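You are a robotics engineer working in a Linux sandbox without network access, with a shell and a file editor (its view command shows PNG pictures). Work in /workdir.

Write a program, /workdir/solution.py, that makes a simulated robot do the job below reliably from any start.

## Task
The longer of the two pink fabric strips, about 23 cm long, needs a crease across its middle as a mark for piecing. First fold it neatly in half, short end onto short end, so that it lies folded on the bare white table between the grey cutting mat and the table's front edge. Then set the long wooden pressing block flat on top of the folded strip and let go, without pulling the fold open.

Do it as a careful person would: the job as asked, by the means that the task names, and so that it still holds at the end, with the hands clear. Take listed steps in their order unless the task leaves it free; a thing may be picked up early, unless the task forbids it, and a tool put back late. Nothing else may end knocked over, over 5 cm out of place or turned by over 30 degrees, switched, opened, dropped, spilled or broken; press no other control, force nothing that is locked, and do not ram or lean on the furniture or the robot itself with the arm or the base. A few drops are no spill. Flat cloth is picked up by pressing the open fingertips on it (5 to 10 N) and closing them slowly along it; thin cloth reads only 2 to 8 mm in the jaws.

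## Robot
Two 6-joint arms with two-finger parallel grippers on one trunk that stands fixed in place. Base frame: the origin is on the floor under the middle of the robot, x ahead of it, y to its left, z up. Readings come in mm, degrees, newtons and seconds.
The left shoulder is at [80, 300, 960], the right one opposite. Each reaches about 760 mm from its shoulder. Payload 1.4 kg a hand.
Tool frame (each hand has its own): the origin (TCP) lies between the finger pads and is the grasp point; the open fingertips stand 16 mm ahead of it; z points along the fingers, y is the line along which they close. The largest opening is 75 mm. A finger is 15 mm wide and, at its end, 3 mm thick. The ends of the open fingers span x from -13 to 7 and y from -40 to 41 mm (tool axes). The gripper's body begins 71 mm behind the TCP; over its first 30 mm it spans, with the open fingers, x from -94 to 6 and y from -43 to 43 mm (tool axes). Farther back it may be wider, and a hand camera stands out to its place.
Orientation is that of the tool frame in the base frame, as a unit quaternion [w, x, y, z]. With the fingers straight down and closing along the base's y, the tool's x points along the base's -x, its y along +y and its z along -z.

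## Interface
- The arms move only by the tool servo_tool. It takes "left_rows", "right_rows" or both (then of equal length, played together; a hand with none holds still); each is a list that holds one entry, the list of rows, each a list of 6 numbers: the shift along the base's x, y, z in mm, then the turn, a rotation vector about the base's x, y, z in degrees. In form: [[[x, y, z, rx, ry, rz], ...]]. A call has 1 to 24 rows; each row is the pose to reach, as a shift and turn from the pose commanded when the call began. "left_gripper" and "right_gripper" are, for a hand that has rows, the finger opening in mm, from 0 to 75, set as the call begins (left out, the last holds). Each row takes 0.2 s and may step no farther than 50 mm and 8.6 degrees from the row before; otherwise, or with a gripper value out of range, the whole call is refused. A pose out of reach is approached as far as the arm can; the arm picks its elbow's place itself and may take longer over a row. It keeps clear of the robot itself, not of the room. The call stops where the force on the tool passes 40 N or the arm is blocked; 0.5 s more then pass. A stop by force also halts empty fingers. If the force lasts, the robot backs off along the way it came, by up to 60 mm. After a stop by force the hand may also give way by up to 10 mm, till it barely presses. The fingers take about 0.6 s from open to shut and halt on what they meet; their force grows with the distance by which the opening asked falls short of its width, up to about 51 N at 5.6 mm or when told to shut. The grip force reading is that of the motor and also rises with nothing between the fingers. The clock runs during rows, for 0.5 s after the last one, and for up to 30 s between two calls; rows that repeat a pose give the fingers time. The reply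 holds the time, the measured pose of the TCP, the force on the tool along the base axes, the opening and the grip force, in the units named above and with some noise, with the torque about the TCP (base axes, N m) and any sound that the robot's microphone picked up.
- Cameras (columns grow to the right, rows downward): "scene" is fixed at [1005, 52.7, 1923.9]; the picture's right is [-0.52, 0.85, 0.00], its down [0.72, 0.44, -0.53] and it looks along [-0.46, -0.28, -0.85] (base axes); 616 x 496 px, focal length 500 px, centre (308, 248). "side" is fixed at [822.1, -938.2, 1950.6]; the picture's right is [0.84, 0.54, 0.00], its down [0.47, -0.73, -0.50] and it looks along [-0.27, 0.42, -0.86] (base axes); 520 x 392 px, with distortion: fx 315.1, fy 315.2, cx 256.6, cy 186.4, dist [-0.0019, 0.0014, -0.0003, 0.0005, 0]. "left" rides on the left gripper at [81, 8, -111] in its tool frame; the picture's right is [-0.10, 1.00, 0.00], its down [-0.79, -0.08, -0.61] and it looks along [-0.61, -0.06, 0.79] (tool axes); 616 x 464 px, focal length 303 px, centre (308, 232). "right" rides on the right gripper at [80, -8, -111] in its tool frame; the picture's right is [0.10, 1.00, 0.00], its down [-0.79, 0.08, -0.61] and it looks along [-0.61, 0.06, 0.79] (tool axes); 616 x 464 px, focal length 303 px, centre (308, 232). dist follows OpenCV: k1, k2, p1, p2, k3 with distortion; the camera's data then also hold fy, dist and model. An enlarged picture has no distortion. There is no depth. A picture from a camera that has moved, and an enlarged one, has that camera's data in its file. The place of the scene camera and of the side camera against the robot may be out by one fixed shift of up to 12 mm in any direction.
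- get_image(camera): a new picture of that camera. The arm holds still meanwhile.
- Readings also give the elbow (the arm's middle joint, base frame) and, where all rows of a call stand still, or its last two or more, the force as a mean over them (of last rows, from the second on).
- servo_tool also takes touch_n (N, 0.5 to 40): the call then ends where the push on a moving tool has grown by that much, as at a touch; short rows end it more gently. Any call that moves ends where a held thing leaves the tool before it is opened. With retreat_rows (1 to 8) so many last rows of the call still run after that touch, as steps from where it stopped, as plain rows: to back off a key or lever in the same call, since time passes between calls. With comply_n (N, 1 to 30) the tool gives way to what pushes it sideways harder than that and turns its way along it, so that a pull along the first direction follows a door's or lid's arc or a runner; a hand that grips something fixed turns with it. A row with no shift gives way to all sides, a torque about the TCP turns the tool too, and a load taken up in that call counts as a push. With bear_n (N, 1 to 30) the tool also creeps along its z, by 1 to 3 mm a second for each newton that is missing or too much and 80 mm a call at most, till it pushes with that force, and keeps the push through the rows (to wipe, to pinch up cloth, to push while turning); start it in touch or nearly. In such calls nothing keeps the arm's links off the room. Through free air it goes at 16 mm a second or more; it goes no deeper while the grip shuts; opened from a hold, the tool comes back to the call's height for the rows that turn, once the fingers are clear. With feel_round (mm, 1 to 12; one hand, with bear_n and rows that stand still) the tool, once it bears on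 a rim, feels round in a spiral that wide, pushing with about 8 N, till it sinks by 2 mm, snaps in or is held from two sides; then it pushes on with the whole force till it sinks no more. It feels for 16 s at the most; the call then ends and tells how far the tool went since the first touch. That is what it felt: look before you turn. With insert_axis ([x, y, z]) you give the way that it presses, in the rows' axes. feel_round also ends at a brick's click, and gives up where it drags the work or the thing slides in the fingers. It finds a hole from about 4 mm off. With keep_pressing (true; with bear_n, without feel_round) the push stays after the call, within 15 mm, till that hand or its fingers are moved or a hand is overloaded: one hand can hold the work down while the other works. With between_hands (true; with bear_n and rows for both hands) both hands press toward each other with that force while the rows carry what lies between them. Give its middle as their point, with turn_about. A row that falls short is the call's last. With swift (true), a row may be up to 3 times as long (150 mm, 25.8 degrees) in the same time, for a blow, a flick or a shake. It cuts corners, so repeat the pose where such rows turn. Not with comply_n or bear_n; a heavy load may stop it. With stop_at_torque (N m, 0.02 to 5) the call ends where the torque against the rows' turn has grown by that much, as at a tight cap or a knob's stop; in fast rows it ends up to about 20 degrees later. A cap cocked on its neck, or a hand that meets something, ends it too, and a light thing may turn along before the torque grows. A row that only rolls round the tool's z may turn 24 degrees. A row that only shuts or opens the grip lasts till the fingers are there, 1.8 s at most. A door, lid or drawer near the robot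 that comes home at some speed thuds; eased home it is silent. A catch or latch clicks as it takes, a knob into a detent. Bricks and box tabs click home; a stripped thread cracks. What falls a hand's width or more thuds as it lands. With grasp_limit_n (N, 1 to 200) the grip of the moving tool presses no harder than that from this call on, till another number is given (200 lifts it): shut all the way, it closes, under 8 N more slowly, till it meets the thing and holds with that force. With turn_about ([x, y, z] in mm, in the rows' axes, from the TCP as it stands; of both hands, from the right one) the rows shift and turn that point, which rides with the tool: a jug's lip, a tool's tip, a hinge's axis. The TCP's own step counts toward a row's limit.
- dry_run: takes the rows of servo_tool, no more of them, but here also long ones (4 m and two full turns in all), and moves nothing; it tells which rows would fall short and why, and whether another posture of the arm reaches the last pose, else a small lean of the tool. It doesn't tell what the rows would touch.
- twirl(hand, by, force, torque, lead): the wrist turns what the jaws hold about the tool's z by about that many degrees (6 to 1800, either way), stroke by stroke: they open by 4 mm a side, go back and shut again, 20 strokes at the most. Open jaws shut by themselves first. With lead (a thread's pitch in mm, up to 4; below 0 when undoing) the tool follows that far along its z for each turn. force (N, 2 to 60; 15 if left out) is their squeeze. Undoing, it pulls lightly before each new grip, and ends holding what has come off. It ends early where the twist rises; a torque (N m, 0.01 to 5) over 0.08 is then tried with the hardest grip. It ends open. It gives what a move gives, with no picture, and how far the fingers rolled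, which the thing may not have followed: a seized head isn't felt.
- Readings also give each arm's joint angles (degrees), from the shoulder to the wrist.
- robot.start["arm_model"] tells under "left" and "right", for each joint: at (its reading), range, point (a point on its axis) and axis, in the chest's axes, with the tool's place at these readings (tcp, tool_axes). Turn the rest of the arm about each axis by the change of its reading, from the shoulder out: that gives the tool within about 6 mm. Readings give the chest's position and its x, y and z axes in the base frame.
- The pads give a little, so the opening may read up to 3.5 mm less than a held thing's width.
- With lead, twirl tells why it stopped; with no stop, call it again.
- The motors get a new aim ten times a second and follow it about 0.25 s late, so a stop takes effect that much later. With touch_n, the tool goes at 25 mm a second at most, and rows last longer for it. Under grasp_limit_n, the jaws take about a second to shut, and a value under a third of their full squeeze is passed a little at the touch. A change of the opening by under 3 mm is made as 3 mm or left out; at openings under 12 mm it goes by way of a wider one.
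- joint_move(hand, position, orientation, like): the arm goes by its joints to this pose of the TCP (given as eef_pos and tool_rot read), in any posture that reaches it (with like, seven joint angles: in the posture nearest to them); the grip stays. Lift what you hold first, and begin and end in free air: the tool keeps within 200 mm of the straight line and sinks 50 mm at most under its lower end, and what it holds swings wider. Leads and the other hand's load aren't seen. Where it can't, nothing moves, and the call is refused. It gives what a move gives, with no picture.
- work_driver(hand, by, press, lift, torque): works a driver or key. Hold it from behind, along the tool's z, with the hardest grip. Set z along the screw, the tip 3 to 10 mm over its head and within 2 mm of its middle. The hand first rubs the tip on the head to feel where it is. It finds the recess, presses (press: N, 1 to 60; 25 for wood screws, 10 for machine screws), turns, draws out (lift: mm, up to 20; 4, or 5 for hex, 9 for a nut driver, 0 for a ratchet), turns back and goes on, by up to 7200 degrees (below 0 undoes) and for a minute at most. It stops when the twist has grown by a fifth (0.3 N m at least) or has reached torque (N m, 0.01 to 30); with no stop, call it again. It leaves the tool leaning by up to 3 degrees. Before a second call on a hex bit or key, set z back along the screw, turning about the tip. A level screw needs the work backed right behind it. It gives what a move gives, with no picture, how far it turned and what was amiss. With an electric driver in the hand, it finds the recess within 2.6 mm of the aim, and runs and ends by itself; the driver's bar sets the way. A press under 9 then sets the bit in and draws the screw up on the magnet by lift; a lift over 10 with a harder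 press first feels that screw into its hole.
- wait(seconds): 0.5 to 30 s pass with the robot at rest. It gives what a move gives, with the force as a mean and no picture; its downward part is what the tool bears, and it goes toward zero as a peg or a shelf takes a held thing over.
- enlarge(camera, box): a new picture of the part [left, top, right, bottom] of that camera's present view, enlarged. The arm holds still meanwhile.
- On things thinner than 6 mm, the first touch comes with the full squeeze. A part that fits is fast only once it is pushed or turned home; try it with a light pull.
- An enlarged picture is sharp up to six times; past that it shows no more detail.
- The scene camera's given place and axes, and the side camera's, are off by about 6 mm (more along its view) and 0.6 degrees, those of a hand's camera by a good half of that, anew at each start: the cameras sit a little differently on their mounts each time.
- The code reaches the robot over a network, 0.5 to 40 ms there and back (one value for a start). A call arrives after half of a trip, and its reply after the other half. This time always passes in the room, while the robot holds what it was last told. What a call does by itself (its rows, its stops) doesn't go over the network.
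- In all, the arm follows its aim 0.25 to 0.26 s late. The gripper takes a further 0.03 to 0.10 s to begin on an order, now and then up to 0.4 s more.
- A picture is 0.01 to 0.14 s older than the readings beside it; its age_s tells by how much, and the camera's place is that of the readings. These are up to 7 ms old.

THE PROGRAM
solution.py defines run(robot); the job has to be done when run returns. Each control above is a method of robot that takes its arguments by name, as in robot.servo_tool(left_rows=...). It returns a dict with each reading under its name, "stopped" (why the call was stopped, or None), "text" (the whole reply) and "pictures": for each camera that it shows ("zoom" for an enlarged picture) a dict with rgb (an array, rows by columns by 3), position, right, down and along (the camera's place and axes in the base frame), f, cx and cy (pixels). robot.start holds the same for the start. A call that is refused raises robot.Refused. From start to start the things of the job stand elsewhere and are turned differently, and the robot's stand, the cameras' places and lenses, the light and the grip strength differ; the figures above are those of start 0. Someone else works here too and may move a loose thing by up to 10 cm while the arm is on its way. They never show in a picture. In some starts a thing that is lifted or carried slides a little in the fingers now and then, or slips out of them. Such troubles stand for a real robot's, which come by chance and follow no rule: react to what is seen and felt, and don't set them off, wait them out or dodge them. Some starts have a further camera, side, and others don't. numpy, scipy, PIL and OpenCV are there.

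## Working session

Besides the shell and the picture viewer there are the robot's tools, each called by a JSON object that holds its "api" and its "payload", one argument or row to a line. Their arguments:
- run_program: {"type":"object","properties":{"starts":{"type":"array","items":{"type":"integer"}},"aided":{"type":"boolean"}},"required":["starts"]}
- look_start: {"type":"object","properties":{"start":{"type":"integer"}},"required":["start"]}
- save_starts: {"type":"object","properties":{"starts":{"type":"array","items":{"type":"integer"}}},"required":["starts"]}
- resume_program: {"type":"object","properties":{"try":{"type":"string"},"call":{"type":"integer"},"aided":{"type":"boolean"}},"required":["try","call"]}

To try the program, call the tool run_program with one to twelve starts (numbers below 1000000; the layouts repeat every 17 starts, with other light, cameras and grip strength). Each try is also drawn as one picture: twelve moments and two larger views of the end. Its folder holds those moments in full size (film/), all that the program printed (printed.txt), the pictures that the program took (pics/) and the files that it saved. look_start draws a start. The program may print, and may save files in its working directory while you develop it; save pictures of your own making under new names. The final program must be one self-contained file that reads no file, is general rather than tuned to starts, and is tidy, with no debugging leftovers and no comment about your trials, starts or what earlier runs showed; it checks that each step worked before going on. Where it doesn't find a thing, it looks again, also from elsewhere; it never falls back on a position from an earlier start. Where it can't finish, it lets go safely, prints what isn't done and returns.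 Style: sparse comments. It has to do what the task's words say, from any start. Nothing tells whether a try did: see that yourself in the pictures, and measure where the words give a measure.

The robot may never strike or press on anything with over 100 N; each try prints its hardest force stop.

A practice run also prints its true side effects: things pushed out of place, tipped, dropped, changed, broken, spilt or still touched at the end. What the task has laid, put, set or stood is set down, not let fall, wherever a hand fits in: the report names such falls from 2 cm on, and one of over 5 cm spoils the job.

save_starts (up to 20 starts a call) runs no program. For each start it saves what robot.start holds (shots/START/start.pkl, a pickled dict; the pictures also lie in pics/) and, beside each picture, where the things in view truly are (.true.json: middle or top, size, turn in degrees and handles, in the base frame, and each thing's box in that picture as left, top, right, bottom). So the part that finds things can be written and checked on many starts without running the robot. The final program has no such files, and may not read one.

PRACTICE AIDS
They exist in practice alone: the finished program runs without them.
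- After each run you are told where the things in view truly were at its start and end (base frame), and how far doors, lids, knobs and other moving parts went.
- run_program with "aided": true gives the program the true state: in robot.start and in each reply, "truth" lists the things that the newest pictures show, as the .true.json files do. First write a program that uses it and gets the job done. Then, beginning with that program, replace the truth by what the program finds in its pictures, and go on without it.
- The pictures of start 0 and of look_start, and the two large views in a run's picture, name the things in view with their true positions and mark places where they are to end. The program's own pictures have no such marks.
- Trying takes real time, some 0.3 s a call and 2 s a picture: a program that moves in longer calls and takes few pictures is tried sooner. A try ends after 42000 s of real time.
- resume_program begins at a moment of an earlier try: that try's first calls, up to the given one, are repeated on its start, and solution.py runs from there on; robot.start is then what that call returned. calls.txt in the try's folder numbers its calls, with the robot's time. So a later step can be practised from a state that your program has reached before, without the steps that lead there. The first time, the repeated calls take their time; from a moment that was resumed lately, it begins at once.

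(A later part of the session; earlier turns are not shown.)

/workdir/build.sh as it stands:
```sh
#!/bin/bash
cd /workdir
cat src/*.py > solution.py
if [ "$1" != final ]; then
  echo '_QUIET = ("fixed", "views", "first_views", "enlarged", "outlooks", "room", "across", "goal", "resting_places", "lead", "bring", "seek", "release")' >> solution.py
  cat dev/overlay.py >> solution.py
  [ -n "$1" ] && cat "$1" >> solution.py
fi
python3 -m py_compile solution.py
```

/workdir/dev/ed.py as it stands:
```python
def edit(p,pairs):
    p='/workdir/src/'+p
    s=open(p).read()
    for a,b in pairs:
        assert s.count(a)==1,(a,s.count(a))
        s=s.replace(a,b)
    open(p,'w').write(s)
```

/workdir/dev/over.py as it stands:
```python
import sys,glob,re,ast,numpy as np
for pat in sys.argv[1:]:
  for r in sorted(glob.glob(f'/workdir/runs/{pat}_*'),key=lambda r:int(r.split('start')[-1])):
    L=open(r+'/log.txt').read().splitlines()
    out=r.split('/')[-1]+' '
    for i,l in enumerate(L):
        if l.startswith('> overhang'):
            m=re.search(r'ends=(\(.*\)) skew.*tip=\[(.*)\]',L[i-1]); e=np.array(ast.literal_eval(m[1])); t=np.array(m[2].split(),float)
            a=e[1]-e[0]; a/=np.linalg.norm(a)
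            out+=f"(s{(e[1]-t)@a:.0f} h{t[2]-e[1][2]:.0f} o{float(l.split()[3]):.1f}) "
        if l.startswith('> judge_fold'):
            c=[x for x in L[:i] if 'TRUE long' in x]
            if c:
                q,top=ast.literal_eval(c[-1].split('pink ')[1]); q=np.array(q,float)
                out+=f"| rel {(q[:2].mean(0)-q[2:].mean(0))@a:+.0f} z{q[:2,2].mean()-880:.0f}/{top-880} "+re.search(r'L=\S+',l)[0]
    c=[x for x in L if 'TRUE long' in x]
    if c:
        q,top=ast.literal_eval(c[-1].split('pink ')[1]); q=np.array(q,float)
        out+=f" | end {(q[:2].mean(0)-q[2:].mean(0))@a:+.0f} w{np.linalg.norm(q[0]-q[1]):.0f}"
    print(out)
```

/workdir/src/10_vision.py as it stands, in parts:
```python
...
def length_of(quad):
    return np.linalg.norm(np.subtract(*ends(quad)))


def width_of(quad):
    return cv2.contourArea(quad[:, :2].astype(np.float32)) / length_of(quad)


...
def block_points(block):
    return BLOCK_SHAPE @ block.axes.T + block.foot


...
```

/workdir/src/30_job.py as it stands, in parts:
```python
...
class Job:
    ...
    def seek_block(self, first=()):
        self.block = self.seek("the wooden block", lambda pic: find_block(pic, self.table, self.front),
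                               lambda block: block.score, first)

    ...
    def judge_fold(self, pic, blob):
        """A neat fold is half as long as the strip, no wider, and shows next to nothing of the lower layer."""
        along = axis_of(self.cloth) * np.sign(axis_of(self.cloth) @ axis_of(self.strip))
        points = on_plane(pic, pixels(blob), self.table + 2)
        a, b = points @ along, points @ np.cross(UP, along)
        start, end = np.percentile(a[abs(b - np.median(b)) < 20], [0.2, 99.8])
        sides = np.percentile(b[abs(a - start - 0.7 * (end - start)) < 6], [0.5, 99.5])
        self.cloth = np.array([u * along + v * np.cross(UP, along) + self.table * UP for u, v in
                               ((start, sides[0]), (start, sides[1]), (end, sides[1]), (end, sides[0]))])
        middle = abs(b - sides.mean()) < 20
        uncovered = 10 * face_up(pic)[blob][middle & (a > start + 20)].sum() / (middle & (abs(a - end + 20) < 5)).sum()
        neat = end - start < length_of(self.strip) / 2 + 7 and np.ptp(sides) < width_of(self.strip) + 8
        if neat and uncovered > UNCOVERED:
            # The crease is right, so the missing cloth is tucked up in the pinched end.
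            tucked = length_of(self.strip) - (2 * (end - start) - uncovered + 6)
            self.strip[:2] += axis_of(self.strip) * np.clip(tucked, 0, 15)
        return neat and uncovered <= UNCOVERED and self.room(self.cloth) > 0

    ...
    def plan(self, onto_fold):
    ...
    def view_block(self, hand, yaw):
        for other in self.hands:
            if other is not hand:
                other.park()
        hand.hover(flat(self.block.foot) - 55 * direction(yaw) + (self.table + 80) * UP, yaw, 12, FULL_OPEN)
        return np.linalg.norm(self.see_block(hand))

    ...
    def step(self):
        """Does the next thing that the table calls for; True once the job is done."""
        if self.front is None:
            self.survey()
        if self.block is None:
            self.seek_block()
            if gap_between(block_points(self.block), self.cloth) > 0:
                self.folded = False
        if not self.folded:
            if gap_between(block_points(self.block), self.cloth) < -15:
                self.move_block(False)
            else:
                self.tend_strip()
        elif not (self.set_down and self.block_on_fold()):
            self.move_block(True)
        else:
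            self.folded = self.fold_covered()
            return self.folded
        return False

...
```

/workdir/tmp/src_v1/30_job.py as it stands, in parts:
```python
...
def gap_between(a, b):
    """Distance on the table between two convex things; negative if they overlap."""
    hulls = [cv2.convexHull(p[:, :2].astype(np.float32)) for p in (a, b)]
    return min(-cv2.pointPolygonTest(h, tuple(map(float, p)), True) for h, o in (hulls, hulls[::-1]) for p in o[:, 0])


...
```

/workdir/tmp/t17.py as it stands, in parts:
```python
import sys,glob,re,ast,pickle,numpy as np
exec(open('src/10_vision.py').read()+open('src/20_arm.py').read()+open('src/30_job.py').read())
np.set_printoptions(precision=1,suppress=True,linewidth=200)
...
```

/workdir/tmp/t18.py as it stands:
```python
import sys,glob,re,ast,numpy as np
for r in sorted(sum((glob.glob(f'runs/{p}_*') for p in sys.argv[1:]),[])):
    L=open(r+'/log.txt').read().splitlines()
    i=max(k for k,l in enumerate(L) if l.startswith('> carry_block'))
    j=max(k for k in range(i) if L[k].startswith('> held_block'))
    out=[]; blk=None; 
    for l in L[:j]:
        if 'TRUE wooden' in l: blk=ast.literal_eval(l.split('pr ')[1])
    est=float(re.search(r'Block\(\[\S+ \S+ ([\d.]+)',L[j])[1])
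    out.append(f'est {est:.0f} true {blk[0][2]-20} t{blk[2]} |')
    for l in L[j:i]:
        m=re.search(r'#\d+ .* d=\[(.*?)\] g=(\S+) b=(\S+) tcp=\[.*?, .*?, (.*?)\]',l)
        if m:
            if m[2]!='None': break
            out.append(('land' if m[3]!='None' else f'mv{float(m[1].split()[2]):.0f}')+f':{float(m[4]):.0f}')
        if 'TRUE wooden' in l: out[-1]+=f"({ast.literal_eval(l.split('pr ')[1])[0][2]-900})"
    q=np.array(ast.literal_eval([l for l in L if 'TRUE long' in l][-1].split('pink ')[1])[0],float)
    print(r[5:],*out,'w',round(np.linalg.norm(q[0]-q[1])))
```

```bash
cd /workdir && python3 dev/summ.py 023 | cut -c1-200; python3 tmp/t18.py 023; python3 dev/over.py 023 | grep "269\|261\|278"; grep "TRUE long\|judge\|^!" runs/023_start269/log.txt | cut -c1-150; python3 tmp/t14.py 023 | grep "269\|261\|278"
```

```text
023_start261 L6  corners 0,9 w 51/60 01-23 along +1 side +4 top 881 | blk z901 tilt 0 along -8 side +2 | J:T L=-1.8 W=-1.3 pinch1 take1
023_start268 L13 corners 1,9 w 63/63 01-23 along +5 side -2 top 881 | blk z901 tilt 0 along -3 side +0 | J:T L=-2.5 W=1.2 pinch1 take1
023_start269 L14 corners 16,14 w 52/62 01-23 along -14 side -3 top 885 | blk z901 tilt 1 along +15 side -14 | J:T L=-0.9 W=0.0 pinch1 take3
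023_start270 L15 corners 8,2 w 63/62 01-23 along -3 side +1 top 881 | blk z901 tilt 0 along +1 side +2 | J:T L=-0.0 W=0.1 pinch1 take1
023_start271 L16 corners 10,1 w 63/62 01-23 along -5 side +2 top 881 | blk z901 tilt 0 along +14 side +2 | J:T L=1.6 W=-0.2 pinch1 take1
023_start272 L0  corners 7,1 w 61/62 01-23 along -4 side +1 top 881 | blk z901 tilt 0 along -4 side -3 | J:T L=-0.6 W=0.2 pinch1 take1
023_start273 L1  corners 10,3 w 63/62 01-23 along -6 side +1 top 884 | blk z901 tilt 0 along -3 side -6 | J:T L=0.6 W=-0.7 pinch1 take2 LEFT
023_start274 L2  corners 5,5 w 62/62 01-23 along +0 side +1 top 881 | blk z901 tilt 0 along +1 side -0 | J:T L=-2.5 W=-0.6 pinch1 take1
023_start275 L3  corners 4,3 w 63/62 01-23 along -0 side +1 top 881 | blk z901 tilt 0 along -5 side +1 | J:T L=-0.5 W=-0.5 pinch1 take1
023_start276 L4  corners 10,1 w 63/63 01-23 along -5 side +1 top 881 | blk z901 tilt 0 along -1 side -0 | J:T L=0.4 W=-0.2 pinch1 take1
023_start277 L5  corners 6,12 w 62/62 01-23 along +8 side -4 top 881 | blk z901 tilt 0 along -0 side -1 | J:T L=-1.1 W=3.0 pinch1 take1
023_start278 L6  corners 5,9 w 53/63 01-23 along -1 side +4 top 881 | blk z901 tilt 0 along -2 side +6 | J:T L=-0.5 W=0.8 pinch1 take1
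023_start261 est 906 true 907 t2 | mv-23:922(7) land:916(2) land:916 w 51
023_start268 est 899 true 903 t1 | mv-21:905(2) land:905(1) w 63
023_start269 est 907 true 907 t1 | mv-24:911(1) land:911 w 52
023_start270 est 904 true 905 t1 | mv-23:912(5) land:908(1) land:907 w 63
023_start271 est 900 true 901 t0 | mv-19:912(9) mv-6:909(5) land:904(1) land:904 w 63
023_start272 est 908 true 909 t2 | mv-27:906(2) land:906 w 61
023_start273 est 903 true 906 t2 | mv-23:915(7) land:910(2) land:910(2) w 63
023_start274 est 900 true 906 t1 | mv-22:904(3) land:902(1) land:902(1) w 62
023_start275 est 899 true 903 t1 | mv-21:905(1) land:904(1) w 63
023_start276 est 907 true 907 t1 | mv-25:907(2) land:907(1) land:906 w 63
023_start277 est 910 true 911 t2 | mv-28:909(2) land:908 land:908(1) w 62
023_start278 est 903 true 904 t1 | mv-21:913(6) land:907(1) land:907 w 53
023_start261 (s62 h45 o-20.1) (s30 h14 o-7.9) (s24 h10 o-3.8) (s20 h10 o-0.3) | rel -4 z11/14 L=-1.8 | end +1 w51
023_start269 (s65 h43 o-21.1) (s30 h12 o-5.7) (s25 h11 o-3.3) (s23 h11 o-1.1) | rel -9 z11/14 L=-0.9 | end -14 w52
023_start278 (s63 h46 o-24.3) (s31 h13 o-6.0) (s26 h11 o-3.6) (s23 h11 o-0.5) | rel -7 z11/15 L=-0.5 | end -1 w53
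    TRUE long pink ([[458, -436, 880], [520, -425, 880], [482, -204, 880], [420, -207, 880]], 880)
    TRUE long pink ([[458, -436, 880], [521, -425, 880], [482, -204, 880], [420, -207, 880]], 880)
    TRUE long pink ([[467, -437, 888], [514, -424, 880], [481, -214, 880], [420, -207, 880]], 892)
    TRUE long pink ([[458, -434, 896], [509, -423, 889], [481, -211, 880], [420, -207, 880]], 900)
    TRUE long pink ([[484, -461, 897], [535, -447, 890], [476, -241, 880], [415, -252, 880]], 901)
    TRUE long pink ([[486, -455, 936], [539, -441, 927], [479, -253, 880], [418, -265, 880]], 939)
    TRUE long pink ([[475, -368, 966], [523, -354, 954], [479, -253, 880], [418, -264, 880]], 967)
    TRUE long pink ([[451, -343, 929], [496, -321, 919], [479, -253, 880], [418, -264, 880]], 931)
    TRUE long pink ([[450, -343, 929], [496, -321, 919], [479, -253, 880], [418, -264, 880]], 931)
    TRUE long pink ([[443, -309, 898], [490, -286, 889], [479, -253, 880], [418, -264, 880]], 900)
    TRUE long pink ([[443, -309, 897], [490, -286, 888], [479, -253, 880], [418, -264, 880]], 899)
    TRUE long pink ([[439, -307, 895], [486, -284, 886], [479, -253, 880], [418, -264, 880]], 897)
    TRUE long pink ([[439, -305, 896], [486, -283, 887], [479, -253, 880], [418, -264, 880]], 898)
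    TRUE long pink ([[439, -302, 896], [485, -280, 887], [479, -253, 880], [418, -264, 880]], 898)
    TRUE long pink ([[422, -277, 891], [479, -258, 891], [479, -253, 880], [418, -264, 880]], 894)
> judge_fold -> True mid=[ 468.3 -310.   882.4] yaw=110.2 L=-0.9 W=0.0
    TRUE long pink ([[432, -280, 891], [491, -265, 891], [490, -259, 880], [429, -268, 880]], 894)
! carry_block: Setback('the right arm was stopped in row 5 (right hand): the held thing left the tool; the commanded pose is now the measured one')
    TRUE long pink ([[432, -279, 891], [491, -265, 891], [490, -259, 880], [429, -266, 880]], 894)
    TRUE long pink ([[441, -277, 881], [485, -267, 881], [491, -261, 880], [429, -266, 880]], 891)
! carry_block: Setback('the right arm was stopped in row 4 (right hand): the held thing left the tool; the commanded pose is now the measured one')
    TRUE long pink ([[441, -277, 881], [485, -267, 881], [491, -261, 880], [429, -267, 880]], 891)
    TRUE long pink ([[436, -278, 887], [489, -266, 891], [491, -260, 880], [429, -267, 880]], 893)
    TRUE long pink ([[441, -274, 881], [493, -272, 885], [491, -258, 880], [429, -264, 880]], 885)
    TRUE long pink ([[441, -273, 880], [493, -272, 885], [491, -258, 880], [429, -264, 880]], 885)
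    TRUE long pink ([[441, -274, 881], [493, -272, 885], [491, -258, 880], [429, -264, 880]], 885)
023_start261 rel -4 L=-1.8 base 0.122 max 0.347 exposed 7.9
023_start269 rel -9 L=-0.9 base 0.161 max 0.361 exposed 9.0
023_start278 rel -7 L=-0.5 base 0.174 max 0.367 exposed 7.4
```

View /workdir/tmp/a.png

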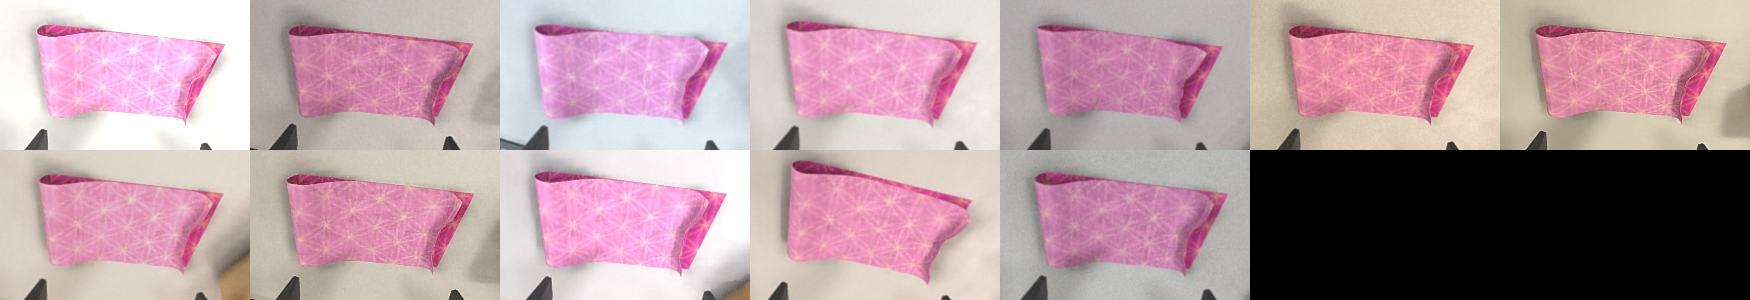

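```bash
cd /workdir && n=$(grep -n "judge_fold" runs/023_start269/log.txt | head -1 | cut -d: -f1); tail -n +$n runs/023_start269/log.txt | grep -v "get_image\|view_block\|find_block" | cut -c1-170 | sed 's/g=None b=None//'
```

```text
> judge_fold -> True mid=[ 468.3 -310.   882.4] yaw=110.2 L=-0.9 W=0.0
> tend_strip -> None 
> step -> False 
> plan -> ((right, 68.43, 10, 0, 0), [468.3, -310.0, 882.4], 41.81) 
  #36 t=37.5 r n=9 d=[-55.5 126.1   5.6  -2.4   1.4  48.8] g=75.0 b=None tcp=[398.5, -189.0, 979.3] F=[6.5, 2.1, 2.1] w=75.0/0.1  
> see_block -> [-2.2, 0.8, -0.7] Block([414.8, -132.7, 879.8] yaw -111.6 tilt [-0.  0.] s 0.97) skew=[-0.4  2.4  4.3]
> plan -> ((right, 68.40, 10, 0, 0), [468.3, -310.0, 882.4], 41.83) 
  #38 t=39.1 r n=4 d=[ 10.3  42.8 -28.9  -1.5   1.5   0.6]  tcp=[403.3, -147.1, 955.2] F=[-3.6, -2.3, -1.3] w=75.0/0.2  
  #39 t=39.8 r n=1 d=[ 5.5  0.9 -4.8 -0.2 -0.1 -0.6]  tcp=[407.7, -146.1, 950.6] F=[-3.8, -2.8, -1.5] w=75.0/0.1  
> see_block -> [0.6, 3.2, -0.4] Block([415.4, -129.5, 879.3] yaw -111.7 tilt [ 0. -0.] s 0.98) skew=[0.3 2.6 4.3]
  #41 t=41.5 r n=5 d=[  3.1   7.2 -24.6  -0.5  -0.6  -0.3]  tcp=[415.5, -138.5, 930.7] F=[-0.1, -0.4, 2.4] w=75.0/0.1  
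  #42 t=42.8 r n=4 d=[ -3.5   2.6 -22.7  -0.7   0.6   0.1]  tcp=[412.2, -135.6, 907.3] F=[-0.1, -0.2, 2.5] w=75.0/0.0  
  #43 t=44.8 r n=6 d=[0. 0. 0. 0. 0. 0.] g=0.0 b=None tcp=[412.4, -135.5, 907.3] F=[0.55, -0.43, 2.1] w=59.1/58.8  
> take_block -> None 
  #44 t=46.3 r n=5 d=[ 0.2 -0.1 33.1  0.2  0.3  0. ]  tcp=[408.7, -138.0, 927.9] F=[-7.7, -3.6, -6.1] w=59.1/57.7  
    TRUE wooden pr ([413, -141, 920], -112, 2)
> held_block -> Block([410.3, -132.9, 901.4] yaw -111.7 tilt [-0.9 -1.7] s 0.96) 
  #46 t=47.2 r n=2 d=[ 4.8  2.7 10.8  1.1 -1.5  0.1]  tcp=[412.8, -134.4, 936.6] F=[0.5, 0.0, -4.6] w=59.1/57.4  
    TRUE wooden pr ([418, -137, 929], -112, 1)
> held_block -> Block([414.6, -129.1, 909.9] yaw -111.6 tilt [-0.5 -0.7] s 0.96) 
  #48 t=48.8 r n=5 d=[ 19.7 -61.    2.5  -0.5  -0.9  14. ]  tcp=[436.4, -192.1, 944.6] F=[-1.4, 0.6, -0.3] w=0.0/18.7  stopped in row 5 (right hand): the hel
    TRUE long pink ([[432, -280, 891], [491, -265, 891], [490, -259, 880], [429, -268, 880]], 894)
    TRUE wooden pr ([438, -168, 900], -101, 0)
! carry_block: Setback('the right arm was stopped in row 5 (right hand): the held thing left the tool; the commanded pose is now the measured one')
  #49 t=50.5 r n=5 d=[0. 0. 0. 0. 0. 0.] g=20.0 b=None tcp=[436.3, -191.8, 944.4] F=[-0.64, 0.16, -0.36] w=20.1/0.2  
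  #50 t=51.8 r n=4 d=[ 0.  -0.  33.6  0.   0.   0. ]  tcp=[435.9, -192.4, 977.4] F=[-2.6, -0.5, -2.9] w=20.1/0.0  
> let_go -> None 
  #51 t=56.6 r n=21 d=[-200.  -269.8   57.6    1.8    6.4 -125. ] g=75.0 b=None tcp=[236.9, -460.2, 1035.2] F=[-2.2, 3.4, -3.3] w=74.7/0.0  
> seek_block -> None 
> plan -> ((right, 79.68, 10, 0, 0), [468.3, -310.0, 882.4], 30.55) 
  #54 t=61.6 r n=21 d=[190.3 238.4 -57.2  -1.6  -6.6 121.9] g=75.0 b=None tcp=[427.7, -225.7, 980.4] F=[-5.4, -1.3, -3.0] w=74.7/0.0  
> see_block -> [-3.8, 2.0, -2.9] Block([434.8, -162.5, 879.5] yaw -100.5 tilt [-0.  0.] s 0.97) skew=[0.2 2.6 4.3]
> plan -> ((right, 79.53, 10, 0, 0), [468.3, -310.0, 882.4], 30.71) 
  #56 t=63.1 r n=4 d=[  3.6  49.2 -30.2  -1.1   1.3   0.9]  tcp=[429.0, -176.2, 951.1] F=[-4.3, -2.1, -0.3] w=74.7/0.1  
  #57 t=63.8 r n=1 d=[ 2.3 -0.3 -0.9 -0.2 -0.4 -0.8]  tcp=[430.2, -176.4, 949.1] F=[-3.2, -1.2, -0.3] w=74.7/0.0  
> see_block -> [0.6, 3.0, -0.1] Block([435.4, -159.5, 879.3] yaw -100.6 tilt [ 0. -0.] s 0.98) skew=[0.8 2.8 4.4]
  #59 t=65.5 r n=5 d=[  2.4   7.2 -23.1  -0.4  -0.7  -0.1]  tcp=[435.5, -167.9, 929.8] F=[-0.5, -1.3, 1.7] w=74.7/0.1  
  #60 t=66.8 r n=4 d=[ -2.3   1.8 -21.8  -0.5   0.8  -0.2]  tcp=[434.7, -166.9, 908.6] F=[0.2, -0.3, 1.7] w=74.7/0.0  
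  #61 t=68.8 r n=6 d=[0. 0. 0. 0. 0. 0.] g=0.0 b=None tcp=[434.6, -166.7, 908.2] F=[1.51, -0.36, 2.29] w=59.1/57.9  
    TRUE wooden pr ([439, -168, 900], -101, 0)
> take_block -> None 
  #62 t=70.3 r n=5 d=[ 0.  -0.  33.1  0.   0.1  0. ]  tcp=[430.5, -167.8, 928.7] F=[-4.1, -2.3, -4.6] w=59.1/57.7  
    TRUE long pink ([[432, -279, 891], [491, -265, 891], [490, -259, 880], [429, -266, 880]], 894)
    TRUE wooden pr ([435, -169, 920], -101, 2)
> held_block -> Block([430.9, -162.0, 901.0] yaw -100.6 tilt [-1.4 -1.3] s 0.95) 
  #64 t=71.3 r n=2 d=[ 5.2  1.8 11.2  1.  -1.7 -0.3]  tcp=[434.7, -166.2, 934.2] F=[-3.9, -1.7, -6.3] w=59.1/57.8  
    TRUE wooden pr ([438, -166, 925], -101, 1)
> held_block -> Block([435.3, -160.1, 906.9] yaw -100.6 tilt [-0.7 -0.5] s 0.95) 
  #66 t=72.6 r n=4 d=[ 12.8 -49.7   5.5  -0.5  -0.7   9.9]  tcp=[450.0, -212.0, 940.2] F=[-1.2, 1.5, -3.5] w=59.1/58.6  
    TRUE wooden pr ([452, -209, 931], -91, 1)
> held_block -> Block([450.0, -205.8, 912.6] yaw -91.0 tilt [0.2 0.4] s 0.96) 
  #68 t=74.6 r n=4 d=[  9.1 -53.5  -0.1  -1.3   0.3  10.5]  tcp=[458.1, -263.8, 944.4] F=[-0.2, 0.3, -1.3] w=0.0/44.0  stopped in row 4 (right hand): the hel
    TRUE long pink ([[441, -277, 881], [485, -267, 881], [491, -261, 880], [429, -266, 880]], 891)
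    TRUE wooden pr ([457, -245, 901], -85, 0)
! carry_block: Setback('the right arm was stopped in row 4 (right hand): the held thing left the tool; the commanded pose is now the measured one')
  #69 t=76.4 r n=5 d=[0. 0. 0. 0. 0. 0.] g=20.0 b=None tcp=[458.1, -264.2, 944.4] F=[-1.03, 0.15, -0.4] w=20.1/0.0  
  #70 t=77.7 r n=4 d=[-0.   0.  33.7  0.   0.   0. ]  tcp=[456.3, -264.2, 977.7] F=[-4.9, -0.4, -2.4] w=20.1/0.1  
> let_go -> None 
  #71 t=83.0 r n=24 d=[-220.4 -197.9   57.3    1.8    3.6 -142.2] g=75.0 b=None tcp=[239.9, -462.5, 1031.5] F=[2.0, -0.1, -0.9] w=75.0/0.0  
> seek_block -> None 
> plan -> ((right, -84.34, 10, 0, 0), [468.3, -310.0, 882.4], 14.57) 
  #74 t=86.2 r n=12 d=[211.2 277.  -53.5  -1.6  -7.6 -42.2] g=75.0 b=None tcp=[446.8, -186.0, 983.7] F=[-6.4, -3.1, -3.7] w=75.0/0.0  
> see_block -> [4.6, -0.6, -4.6] Block([462.8, -244.1, 877.8] yaw -84.4 tilt [ 0. -0.] s 0.98) skew=[2.5 3.4 4.4]
> plan -> ((right, -84.35, 10, 0, 0), [468.3, -310.0, 882.4], 14.59) 
  #76 t=88.0 r n=5 d=[ 14.6 -51.3 -35.3  -1.    2.5   0.4]  tcp=[462.8, -234.8, 949.3] F=[-5.4, 0.1, -1.1] w=75.0/0.0  
  #77 t=88.7 r n=1 d=[-1.4 -2.5 -0.9  0.5 -0.3  0. ]  tcp=[462.3, -238.0, 944.2] F=[3.4, 0.5, 1.2] w=75.0/0.1  
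> see_block -> [0.1, -5.7, 2.0] Block([462.9, -249.8, 879.8] yaw -84.4 tilt [0. 0.] s 0.97) skew=[2.1 3.6 4.4]
  #79 t=90.2 r n=4 d=[ -0.4  -9.3 -17.8   0.4  -0.6  -0.1]  tcp=[462.2, -247.7, 924.5] F=[1.1, 0.2, 0.3] w=75.0/0.2  
  #80 t=91.3 r n=3 d=[  0.   -2.8 -16.1   0.3  -0.4  -0.1]  tcp=[462.4, -250.5, 910.3] F=[2.3, 1.3, -0.3] w=75.0/0.0  
  #81 t=93.3 r n=6 d=[0. 0. 0. 0. 0. 0.] g=0.0 b=None tcp=[461.7, -250.6, 910.1] F=[2.29, 0.9, 0.26] w=60.0/58.1  
    TRUE long pink ([[441, -277, 881], [485, -267, 881], [491, -261, 880], [429, -267, 880]], 891)
> take_block -> None 
  #82 t=94.8 r n=5 d=[ 0.1  0.  32.6 -0.   0.1 -0. ]  tcp=[458.5, -251.2, 932.2] F=[-2.7, 0.9, -4.9] w=60.0/57.9  
    TRUE long pink ([[436, -278, 887], [489, -266, 891], [491, -260, 880], [429, -267, 880]], 893)
    TRUE wooden pr ([454, -246, 923], -85, 1)
> held_block -> Block([459.1, -250.5, 902.9] yaw -84.3 tilt [-1.   0.6] s 0.87) 
  #84 t=95.8 r n=2 d=[ 2.8  1.   9.5 -0.6 -1.  -0.3]  tcp=[460.8, -251.4, 940.9] F=[2.5, 0.6, -3.7] w=60.0/57.5  
    TRUE wooden pr ([456, -248, 931], -85, 1)
> held_block -> Block([461.9, -251.6, 911.3] yaw -84.7 tilt [-0.5 -0.3] s 0.88) 
  #86 t=97.3 r n=5 d=[  6.4 -58.5   1.   -1.1   0.4  14.6]  tcp=[465.8, -308.0, 945.9] F=[-3.9, 0.8, -5.0] w=60.0/57.9  
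    TRUE wooden pr ([460, -302, 936], -70, 1)
> held_block -> Block([466.7, -307.8, 916.6] yaw -70.1 tilt [0.1 0.5] s 0.92) 
  #88 t=99.1 r n=6 d=[  8.1 -19.7 -15.2  -0.7   0.1   0. ]  tcp=[475.2, -327.0, 936.1] F=[-7.0, 0.8, -3.6] w=60.0/57.6  
    TRUE wooden pr ([469, -321, 927], -70, 1)
> held_block -> Block([476.7, -326.8, 906.7] yaw -70.1 tilt [1.2 0. ] s 0.92) 
  #90 t=101.9 r n=11 d=[ -8.4  16.8 -24.3   0.    0.    0. ]  tcp=[470.0, -315.3, 911.2] F=[6.2, -2.0, 1.0] w=60.0/57.8  
    TRUE long pink ([[441, -274, 881], [493, -272, 885], [491, -258, 880], [429, -264, 880]], 885)
    TRUE wooden pr ([464, -311, 901], -71, 1)
  #91 t=103.6 r n=6 d=[0. 0. 0. 0. 0. 0.] g=None b=4.0 tcp=[469.8, -315.2, 910.7] F=[6.92, -2.16, 2.62] w=60.0/58.4  
    TRUE long pink ([[441, -273, 880], [493, -272, 885], [491, -258, 880], [429, -264, 880]], 885)
  #92 t=105.3 r n=5 d=[0. 0. 0. 0. 0. 0.] g=75.0 b=None tcp=[469.9, -313.1, 909.6] F=[4.56, -1.04, 0.87] w=75.0/0.0  
    TRUE long pink ([[441, -274, 881], [493, -272, 885], [491, -258, 880], [429, -264, 880]], 885)
    TRUE wooden pr ([464, -312, 901], -71, 1)
  #93 t=107.7 r n=9 d=[-5.7 10.3 63.3  0.1 -0.1  0. ]  tcp=[463.7, -302.6, 967.9] F=[0.8, 0.0, -2.3] w=75.0/0.0  
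> carry_block -> None 
  #94 t=108.6 r n=2 d=[-16.4  47.9   9.9  -1.6   0.2   0.2] g=75.0 b=None tcp=[451.1, -254.2, 981.4] F=[7.9, 1.7, 1.8] w=75.0/0.1  
> see_block -> [1.9, -2.9, -3.0] Block([470.2, -312.9, 879.4] yaw -70.1 tilt [0. 0.] s 0.97) skew=[1.6 4.8 4.3]
> move_block -> None 
> step -> False 
> block_on_fold -> True 
  #96 t=111.5 r n=11 d=[-215.4 -207.4   53.5    1.7    6.9   27.1] g=75.0 b=None tcp=[233.4, -460.8, 1032.7] F=[1.0, 0.8, -2.1] w=75.0/0.2  
> fold_covered -> True 
> step -> True 
> do -> None 
cwd /workdir/runs/023_start269
cpu 4.6
```

```bash
cd /workdir && PYTHONPATH=dev python3 - <<'E'
from ed import edit
edit('30_job.py',[('''            self.seek_block()
            if gap_between(block_points(self.block), self.cloth) > 0:
                self.folded = False
        if not self.folded:
            if gap_between(block_points(self.block), self.cloth) < -15:
''','''            # A block that got away may have struck the fold, so both are looked at anew.
            self.folded = False
            self.seek_block()
            grasp = self.plan(True).grasp
            self.view_block(grasp.hand, grasp.yaw)
        if not self.folded:
            if gap_between(block_points(self.block), self.cloth) < (3 if self.handled else -15):
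'''),
('''        neat = end - start < length_of(self.strip) / 2 + 7 and np.ptp(sides) < width_of(self.strip) + 8
''','''        neat = -14 < end - start - length_of(self.strip) / 2 < 7 and np.ptp(sides) < width_of(self.strip) + 7
''')])
E
./build.sh
```

```text
(no output)
```

{"api": "run_program", "payload": {
  "starts": [269,265,260,279,280,281,282,283,284,285,286,287],
  "aided": true
}}

```text
start 269: the program ran to its end; ended at 639 s after 307 calls; force stops 0; side effects: none; picture: runs/024_start269/film.png
truly, at the start (base frame, mm): long pink fabric strip middle [470.0, -318.0, 880.0], its own corners [[458.0, -436.0, 880.0], [520.0, -425.0, 880.0], [482.0, -204.0, 880.0], [420.0, -207.0, 880.0]], 100% lying open; cutting table front strip top [425.0, -500.0, 880.0], turned -90.0 degrees; wooden pressing clapper middle [417.0, -139.0, 900.0], turned -112.0 degrees
truly, at the end (base frame, mm): long pink fabric strip middle [465.0, -310.0, 882.0], its own corners [[428.0, -269.0, 881.0], [478.0, -265.0, 891.0], [479.0, -252.0, 880.0], [418.0, -264.0, 880.0]], 51% lying open; cutting table front strip top [425.0, -500.0, 880.0], turned -90.0 degrees; wooden pressing clapper middle [437.0, -203.0, 901.0], turned -96.0 degrees
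! carry_block: Setback('the block slid in the fingers')
! carry_block: Setback('the block slid in the fingers')
! carry_block: Setback('the right arm was stopped in row 4 (right hand): the held thing left the tool; the commanded pose is now t
! move_block: Setback('no steady way to take the block was found')
! move_block: Setback('no steady way to take the block was found')
! move_block: Setback('no steady way to take the block was found')
! move_block: Setback('no steady way to take the block was found')
! move_block: Setback('no steady way to take the block was found')
! move_block: Setback('no steady way to take the block was found')
! move_block: Setback('no steady way to take the block was found')
! move_block: Setback('no steady way to take the block was found')
! move_block: Setback('no steady way to take the block was found')
! move_block: Setback('no steady way to take the block was found')
! move_block: Setback('no steady way to take the block was found')
! move_block: Setback('no steady way to take the block was found')
! move_block: Setback('no steady way to take the block was found')
! move_block: Setback('no steady way to take the block was found')
! move_block: Setback('no steady way to take the block was found')
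! move_block: Setback('no steady way to take the block was found')
! move_block: Setback('no steady way to take the block was found')
! move_block: Setback('no steady way to take the block was found')
! move_block: Setback('no steady way to take the block was found')
! move_block: Setback('no steady way to take the block was found')
! move_block: Setback('no steady way to take the block was found')
! move_block: Setback('no steady way to take the block was found')
! move_block: Setback('no steady way to take the block was found')
! do: Unfinished(Setback('no steady way to take the block was found'))
Not done: folding the strip and setting the block on it (no steady way to take the block was found).

start 265: the program ran to its end; ended at 212 s after 172 calls; force stops 0; side effects: none; picture: runs/024_start265/film.png
truly, at the start (base frame, mm): long pink fabric strip middle [470.0, -318.0, 880.0], its own corners [[458.0, -436.0, 880.0], [520.0, -425.0, 880.0], [482.0, -204.0, 880.0], [420.0, -207.0, 880.0]], 100% lying open; cutting table front strip top [425.0, -500.0, 880.0], turned -90.0 degrees; wooden pressing clapper middle [473.0, -34.0, 900.0], turned 83.0 degrees
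truly, at the end (base frame, mm): long pink fabric strip middle [454.0, -269.0, 880.0], its own corners [[412.0, -224.0, 881.0], [473.0, -213.0, 881.0], [477.0, -213.0, 880.0], [415.0, -214.0, 880.0]], 54% lying open; cutting table front strip top [425.0, -500.0, 880.0], turned -90.0 degrees; wooden pressing clapper middle [451.0, -280.0, 901.0], turned 100.0 degrees
! carry_block: Setback('the right arm was stopped in row 5 (right hand): the held thing left the tool; the commanded pose is now t
! carry_block: Setback('the right arm was stopped in row 5 (right hand): the held thing left the tool; the commanded pose is now t
! carry_block: Setback('the right arm was stopped in row 2 (right hand): the held thing left the tool; the commanded pose is now t
! carry_block: Setback('the block slid in the fingers')

start 260: the program ran to its end; ended at 134 s after 118 calls; force stops 0; side effects: none; picture: runs/024_start260/film.png
truly, at the start (base frame, mm): long pink fabric strip middle [470.0, -318.0, 880.0], its own corners [[458.0, -436.0, 880.0], [520.0, -425.0, 880.0], [482.0, -204.0, 880.0], [420.0, -207.0, 880.0]], 100% lying open; cutting table front strip top [425.0, -500.0, 880.0], turned -90.0 degrees; wooden pressing clapper middle [500.0, -15.0, 900.0], turned 92.0 degrees
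truly, at the end (base frame, mm): long pink fabric strip middle [459.0, -264.0, 880.0], its own corners [[420.0, -212.0, 881.0], [483.0, -205.0, 881.0], [485.0, -212.0, 880.0], [422.0, -210.0, 880.0]], 53% lying open; cutting table front strip top [425.0, -500.0, 880.0], turned -90.0 degrees; wooden pressing clapper middle [462.0, -269.0, 901.0], turned 97.0 degrees
! carry_block: Setback('the right arm was stopped in row 5 (right hand): the held thing left the tool; the commanded pose is now t

start 279: the program ran to its end; ended at 66 s after 60 calls; force stops 0; side effects: none; picture: runs/024_start279/film.png
truly, at the start (base frame, mm): long pink fabric strip middle [470.0, -318.0, 880.0], its own corners [[458.0, -436.0, 880.0], [520.0, -425.0, 880.0], [482.0, -204.0, 880.0], [420.0, -207.0, 880.0]], 100% lying open; cutting table front strip top [425.0, -500.0, 880.0], turned -90.0 degrees; wooden pressing clapper middle [467.0, -68.0, 900.0], turned -92.0 degrees
truly, at the end (base frame, mm): long pink fabric strip middle [458.0, -264.0, 880.0], its own corners [[417.0, -218.0, 881.0], [479.0, -208.0, 881.0], [481.0, -208.0, 880.0], [419.0, -208.0, 880.0]], 54% lying open; cutting table front strip top [425.0, -500.0, 880.0], turned -90.0 degrees; wooden pressing clapper middle [455.0, -272.0, 901.0], turned -82.0 degrees

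start 280: the program ran to its end; ended at 70 s after 65 calls; force stops 0; side effects: none; picture: runs/024_start280/film.png
truly, at the start (base frame, mm): long pink fabric strip middle [470.0, -368.0, 880.0], its own corners [[458.0, -486.0, 880.0], [520.0, -475.0, 880.0], [482.0, -254.0, 880.0], [420.0, -257.0, 880.0]], 100% lying open; cutting table front strip top [425.0, -550.0, 880.0], turned -90.0 degrees; wooden pressing clapper middle [443.0, -65.0, 900.0], turned 87.0 degrees
truly, at the end (base frame, mm): long pink fabric strip middle [458.0, -315.0, 880.0], its own corners [[419.0, -268.0, 881.0], [481.0, -259.0, 881.0], [482.0, -260.0, 880.0], [420.0, -259.0, 880.0]], 54% lying open; cutting table front strip top [425.0, -550.0, 880.0], turned -90.0 degrees; wooden pressing clapper middle [461.0, -320.0, 901.0], turned 97.0 degrees

start 281: the program ran to its end; ended at 68 s after 59 calls; force stops 0; side effects: none; picture: runs/024_start281/film.png
truly, at the start (base frame, mm): long pink fabric strip middle [470.0, -318.0, 880.0], its own corners [[458.0, -436.0, 880.0], [520.0, -425.0, 880.0], [482.0, -204.0, 880.0], [420.0, -207.0, 880.0]], 100% lying open; cutting table front strip top [425.0, -500.0, 880.0], turned -90.0 degrees; wooden pressing clapper middle [438.0, 1.0, 900.0], turned -72.0 degrees
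truly, at the end (base frame, mm): long pink fabric strip middle [459.0, -264.0, 880.0], its own corners [[422.0, -217.0, 881.0], [484.0, -209.0, 881.0], [481.0, -207.0, 880.0], [419.0, -208.0, 880.0]], 55% lying open; cutting table front strip top [425.0, -500.0, 880.0], turned -90.0 degrees; wooden pressing clapper middle [461.0, -275.0, 901.0], turned -87.0 degrees

start 282: the program ran to its end; ended at 230 s after 192 calls; force stops 0; side effects: none; picture: runs/024_start282/film.png
truly, at the start (base frame, mm): long pink fabric strip middle [470.0, -318.0, 880.0], its own corners [[458.0, -436.0, 880.0], [520.0, -425.0, 880.0], [482.0, -204.0, 880.0], [420.0, -207.0, 880.0]], 100% lying open; cutting table front strip top [425.0, -500.0, 880.0], turned -90.0 degrees; wooden pressing clapper middle [473.0, -34.0, 900.0], turned 83.0 degrees
truly, at the end (base frame, mm): long pink fabric strip middle [443.0, -272.0, 881.0], its own corners [[405.0, -233.0, 881.0], [448.0, -220.0, 881.0], [453.0, -212.0, 880.0], [393.0, -226.0, 880.0]], 54% lying open; cutting table front strip top [425.0, -500.0, 880.0], turned -90.0 degrees; wooden pressing clapper middle [440.0, -285.0, 901.0], turned 110.0 degrees
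! carry_block: Setback('the right arm was stopped in row 5 (right hand): the held thing left the tool; the commanded pose is now t
! carry_block: Setback('the right arm was stopped in row 4 (right hand): the held thing left the tool; the commanded pose is now t
! carry_block: Setback('the right arm was stopped in row 5 (right hand): the held thing left the tool; the commanded pose is now t

start 283: the program ran to its end; ended at 69 s after 63 calls; force stops 0; side effects: none; picture: runs/024_start283/film.png
truly, at the start (base frame, mm): long pink fabric strip middle [470.0, -318.0, 880.0], its own corners [[458.0, -436.0, 880.0], [520.0, -425.0, 880.0], [482.0, -204.0, 880.0], [420.0, -207.0, 880.0]], 100% lying open; cutting table front strip top [425.0, -500.0, 880.0], turned -90.0 degrees; wooden pressing clapper middle [372.0, -133.0, 900.0], turned 99.0 degrees
truly, at the end (base frame, mm): long pink fabric strip middle [450.0, -296.0, 880.0], its own corners [[394.0, -263.0, 881.0], [448.0, -231.0, 881.0], [452.0, -239.0, 880.0], [395.0, -264.0, 880.0]], 55% lying open; cutting table front strip top [425.0, -500.0, 880.0], turned -90.0 degrees; wooden pressing clapper middle [458.0, -305.0, 901.0], turned 117.0 degrees

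start 284: the program ran to its end; ended at 68 s after 62 calls; force stops 0; side effects: none; picture: runs/024_start284/film.png
truly, at the start (base frame, mm): long pink fabric strip middle [470.0, -268.0, 880.0], its own corners [[458.0, -386.0, 880.0], [520.0, -375.0, 880.0], [482.0, -154.0, 880.0], [420.0, -157.0, 880.0]], 100% lying open; cutting table front strip top [425.0, -450.0, 880.0], turned -90.0 degrees; wooden pressing clapper middle [400.0, -48.0, 900.0], turned -165.0 degrees
truly, at the end (base frame, mm): long pink fabric strip middle [457.0, -215.0, 880.0], its own corners [[420.0, -163.0, 882.0], [482.0, -157.0, 881.0], [482.0, -163.0, 880.0], [420.0, -163.0, 880.0]], 53% lying open; cutting table front strip top [425.0, -450.0, 880.0], turned -90.0 degrees; wooden pressing clapper middle [461.0, -216.0, 901.0], turned -84.0 degrees

start 285: the program ran to its end; ended at 82 s after 77 calls; force stops 0; side effects: none; picture: runs/024_start285/film.png
truly, at the start (base frame, mm): long pink fabric strip middle [470.0, -318.0, 880.0], its own corners [[458.0, -436.0, 880.0], [520.0, -425.0, 880.0], [482.0, -204.0, 880.0], [420.0, -207.0, 880.0]], 100% lying open; cutting table front strip top [425.0, -500.0, 880.0], turned -90.0 degrees; wooden pressing clapper middle [388.0, -99.0, 900.0], turned 107.0 degrees
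truly, at the end (base frame, mm): long pink fabric strip middle [447.0, -294.0, 880.0], its own corners [[395.0, -259.0, 881.0], [452.0, -232.0, 881.0], [457.0, -236.0, 880.0], [397.0, -250.0, 880.0]], 54% lying open; cutting table front strip top [425.0, -500.0, 880.0], turned -90.0 degrees; wooden pressing clapper middle [445.0, -294.0, 901.0], turned -69.0 degrees
! take_block: Setback('the block was moved')

start 286: the program ran to its end; ended at 69 s after 66 calls; force stops 0; side effects: none; picture: runs/024_start286/film.png
truly, at the start (base frame, mm): long pink fabric strip middle [470.0, -318.0, 880.0], its own corners [[458.0, -436.0, 880.0], [520.0, -425.0, 880.0], [482.0, -204.0, 880.0], [420.0, -207.0, 880.0]], 100% lying open; cutting table front strip top [425.0, -500.0, 880.0], turned -90.0 degrees; wooden pressing clapper middle [417.0, -139.0, 900.0], turned -112.0 degrees
truly, at the end (base frame, mm): long pink fabric strip middle [472.0, -311.0, 880.0], its own corners [[424.0, -277.0, 882.0], [481.0, -252.0, 881.0], [483.0, -252.0, 880.0], [422.0, -264.0, 880.0]], 53% lying open; cutting table front strip top [425.0, -500.0, 880.0], turned -90.0 degrees; wooden pressing clapper middle [480.0, -315.0, 901.0], turned -70.0 degrees

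start 287: the program ran to its end; ended at 69 s after 70 calls; force stops 0; side effects: none; picture: runs/024_start287/film.png
truly, at the start (base frame, mm): long pink fabric strip middle [470.0, -318.0, 880.0], its own corners [[458.0, -436.0, 880.0], [520.0, -425.0, 880.0], [482.0, -204.0, 880.0], [420.0, -207.0, 880.0]], 100% lying open; cutting table front strip top [425.0, -500.0, 880.0], turned -90.0 degrees; wooden pressing clapper middle [450.0, -65.0, 900.0], turned -23.0 degrees
truly, at the end (base frame, mm): long pink fabric strip middle [443.0, -257.0, 880.0], its own corners [[402.0, -213.0, 881.0], [463.0, -200.0, 881.0], [459.0, -197.0, 880.0], [397.0, -205.0, 880.0]], 56% lying open; cutting table front strip top [425.0, -500.0, 880.0], turned -90.0 degrees; wooden pressing clapper middle [446.0, -257.0, 901.0], turned -78.0 degrees
```

```bash
cd /workdir && python3 dev/summ.py 024 | cut -c1-220; n=$(grep -n "^! carry_block" runs/024_start269/log.txt | tail -1 | cut -d: -f1); tail -n +$((n-4)) runs/024_start269/log.txt | grep -v "get_image\|view_block\|find_block" | head -42 | cut -c1-170 | sed 's/g=None b=None//'
```

```text
024_start260 L5  corners 3,7 w 63/63 01-23 along +3 side +2 top 881 | blk z901 tilt 0 along -2 side +2 | J:T L=-1.4 W=-0.4 T L=-1.2 W=-1.5 pinch1 take3
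024_start265 L10 corners 10,4 w 62/62 01-23 along -4 side +4 top 881 | blk z901 tilt 0 along -7 side -4 | J:T L=-0.5 W=-0.5 T L=-0.4 W=-1.7 T L=0.5 W=-1.5 pinch1 take6 REACH1
024_start269 L14 corners 11,13 w 50/62 01-23 along +8 side +5 top 894 | blk z901 tilt 1 along -0 side +20 | J:T L=-2.3 W=-0.1 T L=-2.1 W=-0.8 T L=-2.7 W=-1.1 pinch1 take3 REACH35
024_start279 L7  corners 10,2 w 63/62 01-23 along -5 side +3 top 881 | blk z901 tilt 0 along -4 side -3 | J:T L=1.7 W=-0.5 pinch1 take1
024_start280 L8  corners 9,1 w 63/62 01-23 along -4 side +1 top 881 | blk z901 tilt 0 along -2 side +3 | J:T L=0.9 W=0.2 pinch1 take1
024_start281 L9  corners 9,4 w 63/62 01-23 along -6 side -3 top 881 | blk z901 tilt 0 along -8 side +6 | J:T L=0.3 W=1.7 pinch1 take1
024_start282 L10 corners 14,9 w 45/62 01-23 along -8 side -1 top 887 | blk z901 tilt 0 along -6 side -7 | J:T L=0.9 W=-1.1 T L=0.6 W=-2.7 T L=0.4 W=-3.0 T L=1.6 W=-2.4 pinch1 take6 REACH1
024_start283 L11 corners 1,9 w 63/62 01-23 along +5 side +0 top 881 | blk z901 tilt 0 along -8 side +7 | J:T L=-3.0 W=-0.4 pinch1 take1 REACH1
024_start284 L12 corners 0,6 w 62/62 01-23 along +3 side -0 top 882 | blk z901 tilt 0 along +2 side +4 | J:T L=-2.2 W=-0.3 pinch1 take1
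024_start285 L13 corners 9,6 w 63/62 01-23 along -1 side +4 top 881 | blk z901 tilt 0 along +4 side +1 | J:T L=-1.6 W=0.7 pinch1 take1
024_start286 L14 corners 13,2 w 62/62 01-23 along -6 side +2 top 882 | blk z901 tilt 0 along -2 side +7 | J:T L=-0.6 W=0.2 pinch1 take1 REACH1
024_start287 L15 corners 9,5 w 62/63 01-23 along -6 side -3 top 881 | blk z901 tilt 0 along +2 side +4 | J:T L=0.4 W=2.5 pinch1 take1
> held_block -> Block([428.3, -186.7, 912.1] yaw -98.0 tilt [-0.5  0.5] s 0.96) 
  #92 t=107.9 r n=5 d=[ 19.4 -62.6   1.   -1.5  -0.4  13.5]  tcp=[442.9, -237.6, 947.4] F=[-1.2, 0.7, -1.1] w=0.0/44.5  stopped in row 4 (right hand): the he
    TRUE long pink ([[428, -269, 881], [478, -265, 891], [479, -252, 880], [418, -264, 880]], 894)
    TRUE wooden pr ([437, -203, 901], -96, 1)
! carry_block: Setback('the right arm was stopped in row 4 (right hand): the held thing left the tool; the commanded pose is now the measured one')
  #93 t=109.6 r n=5 d=[0. 0. 0. 0. 0. 0.] g=20.0 b=None tcp=[442.9, -237.2, 947.2] F=[-0.08, -0.04, 0.01] w=20.1/0.0  
  #94 t=111.0 r n=4 d=[ 0.  -0.  31.5  0.   0.   0. ]  tcp=[441.8, -237.2, 978.1] F=[-4.6, -1.7, -3.6] w=20.1/0.1  
> let_go -> None 
  #95 t=116.1 r n=23 d=[-205.9 -225.1   56.9    2.1    5.3 -134.6] g=75.0 b=None tcp=[237.9, -460.1, 1034.0] F=[0.1, 0.8, -3.7] w=74.4/0.1  
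> seek_block -> None 
> plan -> ((right, -95.39, 10, 0, 0), [465.0, -308.1, 883.0], 24.81) 
  #98 t=119.6 r n=13 d=[205.  318.4 -55.4  -3.3  -3.5 -53. ] g=75.0 b=None tcp=[436.9, -158.8, 984.8] F=[-8.7, -5.1, -4.3] w=74.4/0.1 REACH 
> see_block -> [3.4, -0.6, -6.2] Block([441.2, -200.2, 876.8] yaw -95.3 tilt [ 0. -0.] s 0.97) skew=[3.  2.8 4.4]
> plan -> ((right, 84.75, 10, 0, 0), [438.2, -78.1, 883.0], 5.25) 
  #100 t=123.9 r n=18 d=[ -4.3 -49.5  -3.3  -8.5   0.8 106.6]  tcp=[428.9, -208.6, 976.7] F=[5.1, 2.7, -0.4] w=74.4/0.2  
  #101 t=127.0 r n=12 d=[  5.9 -48.9   2.   -3.3   4.7  71.2] g=75.0 b=None tcp=[435.1, -257.1, 983.4] F=[-1.4, -1.5, 0.3] w=74.4/0.0  
> see_block -> [-7.4, -0.9, 2.6] Block([433.8, -201.1, 879.4] yaw -95.5 tilt [-0.  0.] s 0.97) skew=[0.4 2.8 4.3]
> plan -> ((right, -95.50, 10, 0, 0), [438.2, -78.1, 883.0], 185.50) 
  #103 t=130.3 r n=12 d=[ -1.3  56.1  -2.6   5.7  -0.7 -70.1]  tcp=[432.6, -204.0, 980.4] F=[-6.0, -2.2, -4.0] w=74.4/0.0  
  #104 t=134.6 r n=19 d=[   6.3   60.8   -1.7    5.     1.2 -110.2] g=75.0 b=None tcp=[441.9, -145.7, 979.5] F=[-5.2, -4.4, -2.4] w=74.4/0.0 REACH 
> see_block -> [7.3, 0.4, -1.9] Block([441.1, -200.7, 877.5] yaw -95.3 tilt [ 0. -0.] s 0.97) skew=[2.7 3.4 4.4]
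> plan -> ((right, 84.73, 10, 0, 0), [438.2, -78.1, 883.0], 5.27) 
  #106 t=139.0 r n=18 d=[ -6.9 -56.5  -0.7  -8.6   0.7 105.6]  tcp=[432.6, -199.4, 973.2] F=[8.2, 4.4, 2.6] w=74.4/0.1  
  #107 t=141.9 r n=12 d=[  1.9 -58.7   5.5  -3.7   3.6  70. ] g=75.0 b=None tcp=[434.2, -258.6, 980.7] F=[0.7, 0.9, 0.0] w=74.4/0.0  
> see_block -> [-7.1, -1.3, 2.3] Block([434.1, -202.0, 879.8] yaw -95.7 tilt [-0.  0.] s 0.97) skew=[0.3 3.  4.3]
> plan -> ((right, -95.66, 10, 0, 0), [438.2, -78.1, 883.0], 185.66) 
! move_block: Setback('no steady way to take the block was found')
> let_go -> None 
> plan -> ((right, -95.66, 10, 0, 0), [438.2, -78.1, 883.0], 185.66) 
  #109 t=145.2 r n=12 d=[ -0.7  56.4  -1.3   5.9  -0.7 -69.8]  tcp=[432.9, -204.8, 981.4] F=[-3.0, -1.6, -0.2] w=74.4/0.1  
  #110 t=149.5 r n=19 d=[   6.3   60.6   -2.7    5.8    1.7 -110.2] g=75.0 b=None tcp=[443.7, -147.3, 980.1] F=[-4.0, -2.0, -3.2] w=74.4/0.1 REACH 
> see_block -> [7.0, 0.7, -2.4] Block([441.1, -201.3, 877.5] yaw -95.3 tilt [ 0. -0.] s 0.98) skew=[2.6 3.2 4.4]
> plan -> ((right, 84.68, 10, 0, 0), [438.2, -78.1, 883.0], 5.32) 
  #112 t=153.9 r n=18 d=[ -7.9 -55.9  -1.   -8.7   0.2 105.8]  tcp=[433.5, -200.8, 973.6] F=[7.4, 4.0, 2.9] w=74.4/0.0  
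  #113 t=156.8 r n=12 d=[  1.  -57.9   5.1  -3.7   3.6  70.5] g=75.0 b=None tcp=[433.6, -258.9, 981.6] F=[-5.8, -0.5, -3.8] w=74.4/0.0  
> see_block -> [-6.8, -0.2, 2.3] Block([434.3, -201.5, 879.7] yaw -95.6 tilt [-0.  0.] s 0.97) skew=[0.3 2.8 4.3]
> plan -> ((right, -95.60, 10, 0, 0), [438.2, -78.1, 883.0], 185.60) 
  #115 t=160.0 r n=12 d=[ -0.3  56.7  -1.7   5.6  -0.8 -69.8]  tcp=[432.3, -204.6, 981.9] F=[-3.8, -1.2, -0.7] w=74.4/0.1  
  #116 t=164.3 r n=19 d=[   7.2   60.9   -3.2    5.7    1.8 -110.3] g=75.0 b=None tcp=[443.6, -146.2, 978.8] F=[-6.1, -4.0, -2.4] w=74.4/0.0 REACH 
> see_block -> [6.7, 0.4, -2.2] Block([441.0, -201.1, 877.6] yaw -95.3 tilt [ 0. -0.] s 0.98) skew=[2.6 3.2 4.4]
> plan -> ((right, 84.70, 10, 0, 0), [438.2, -78.1, 883.0], 5.30) 
! move_block: Setback('no steady way to take the block was found')
```

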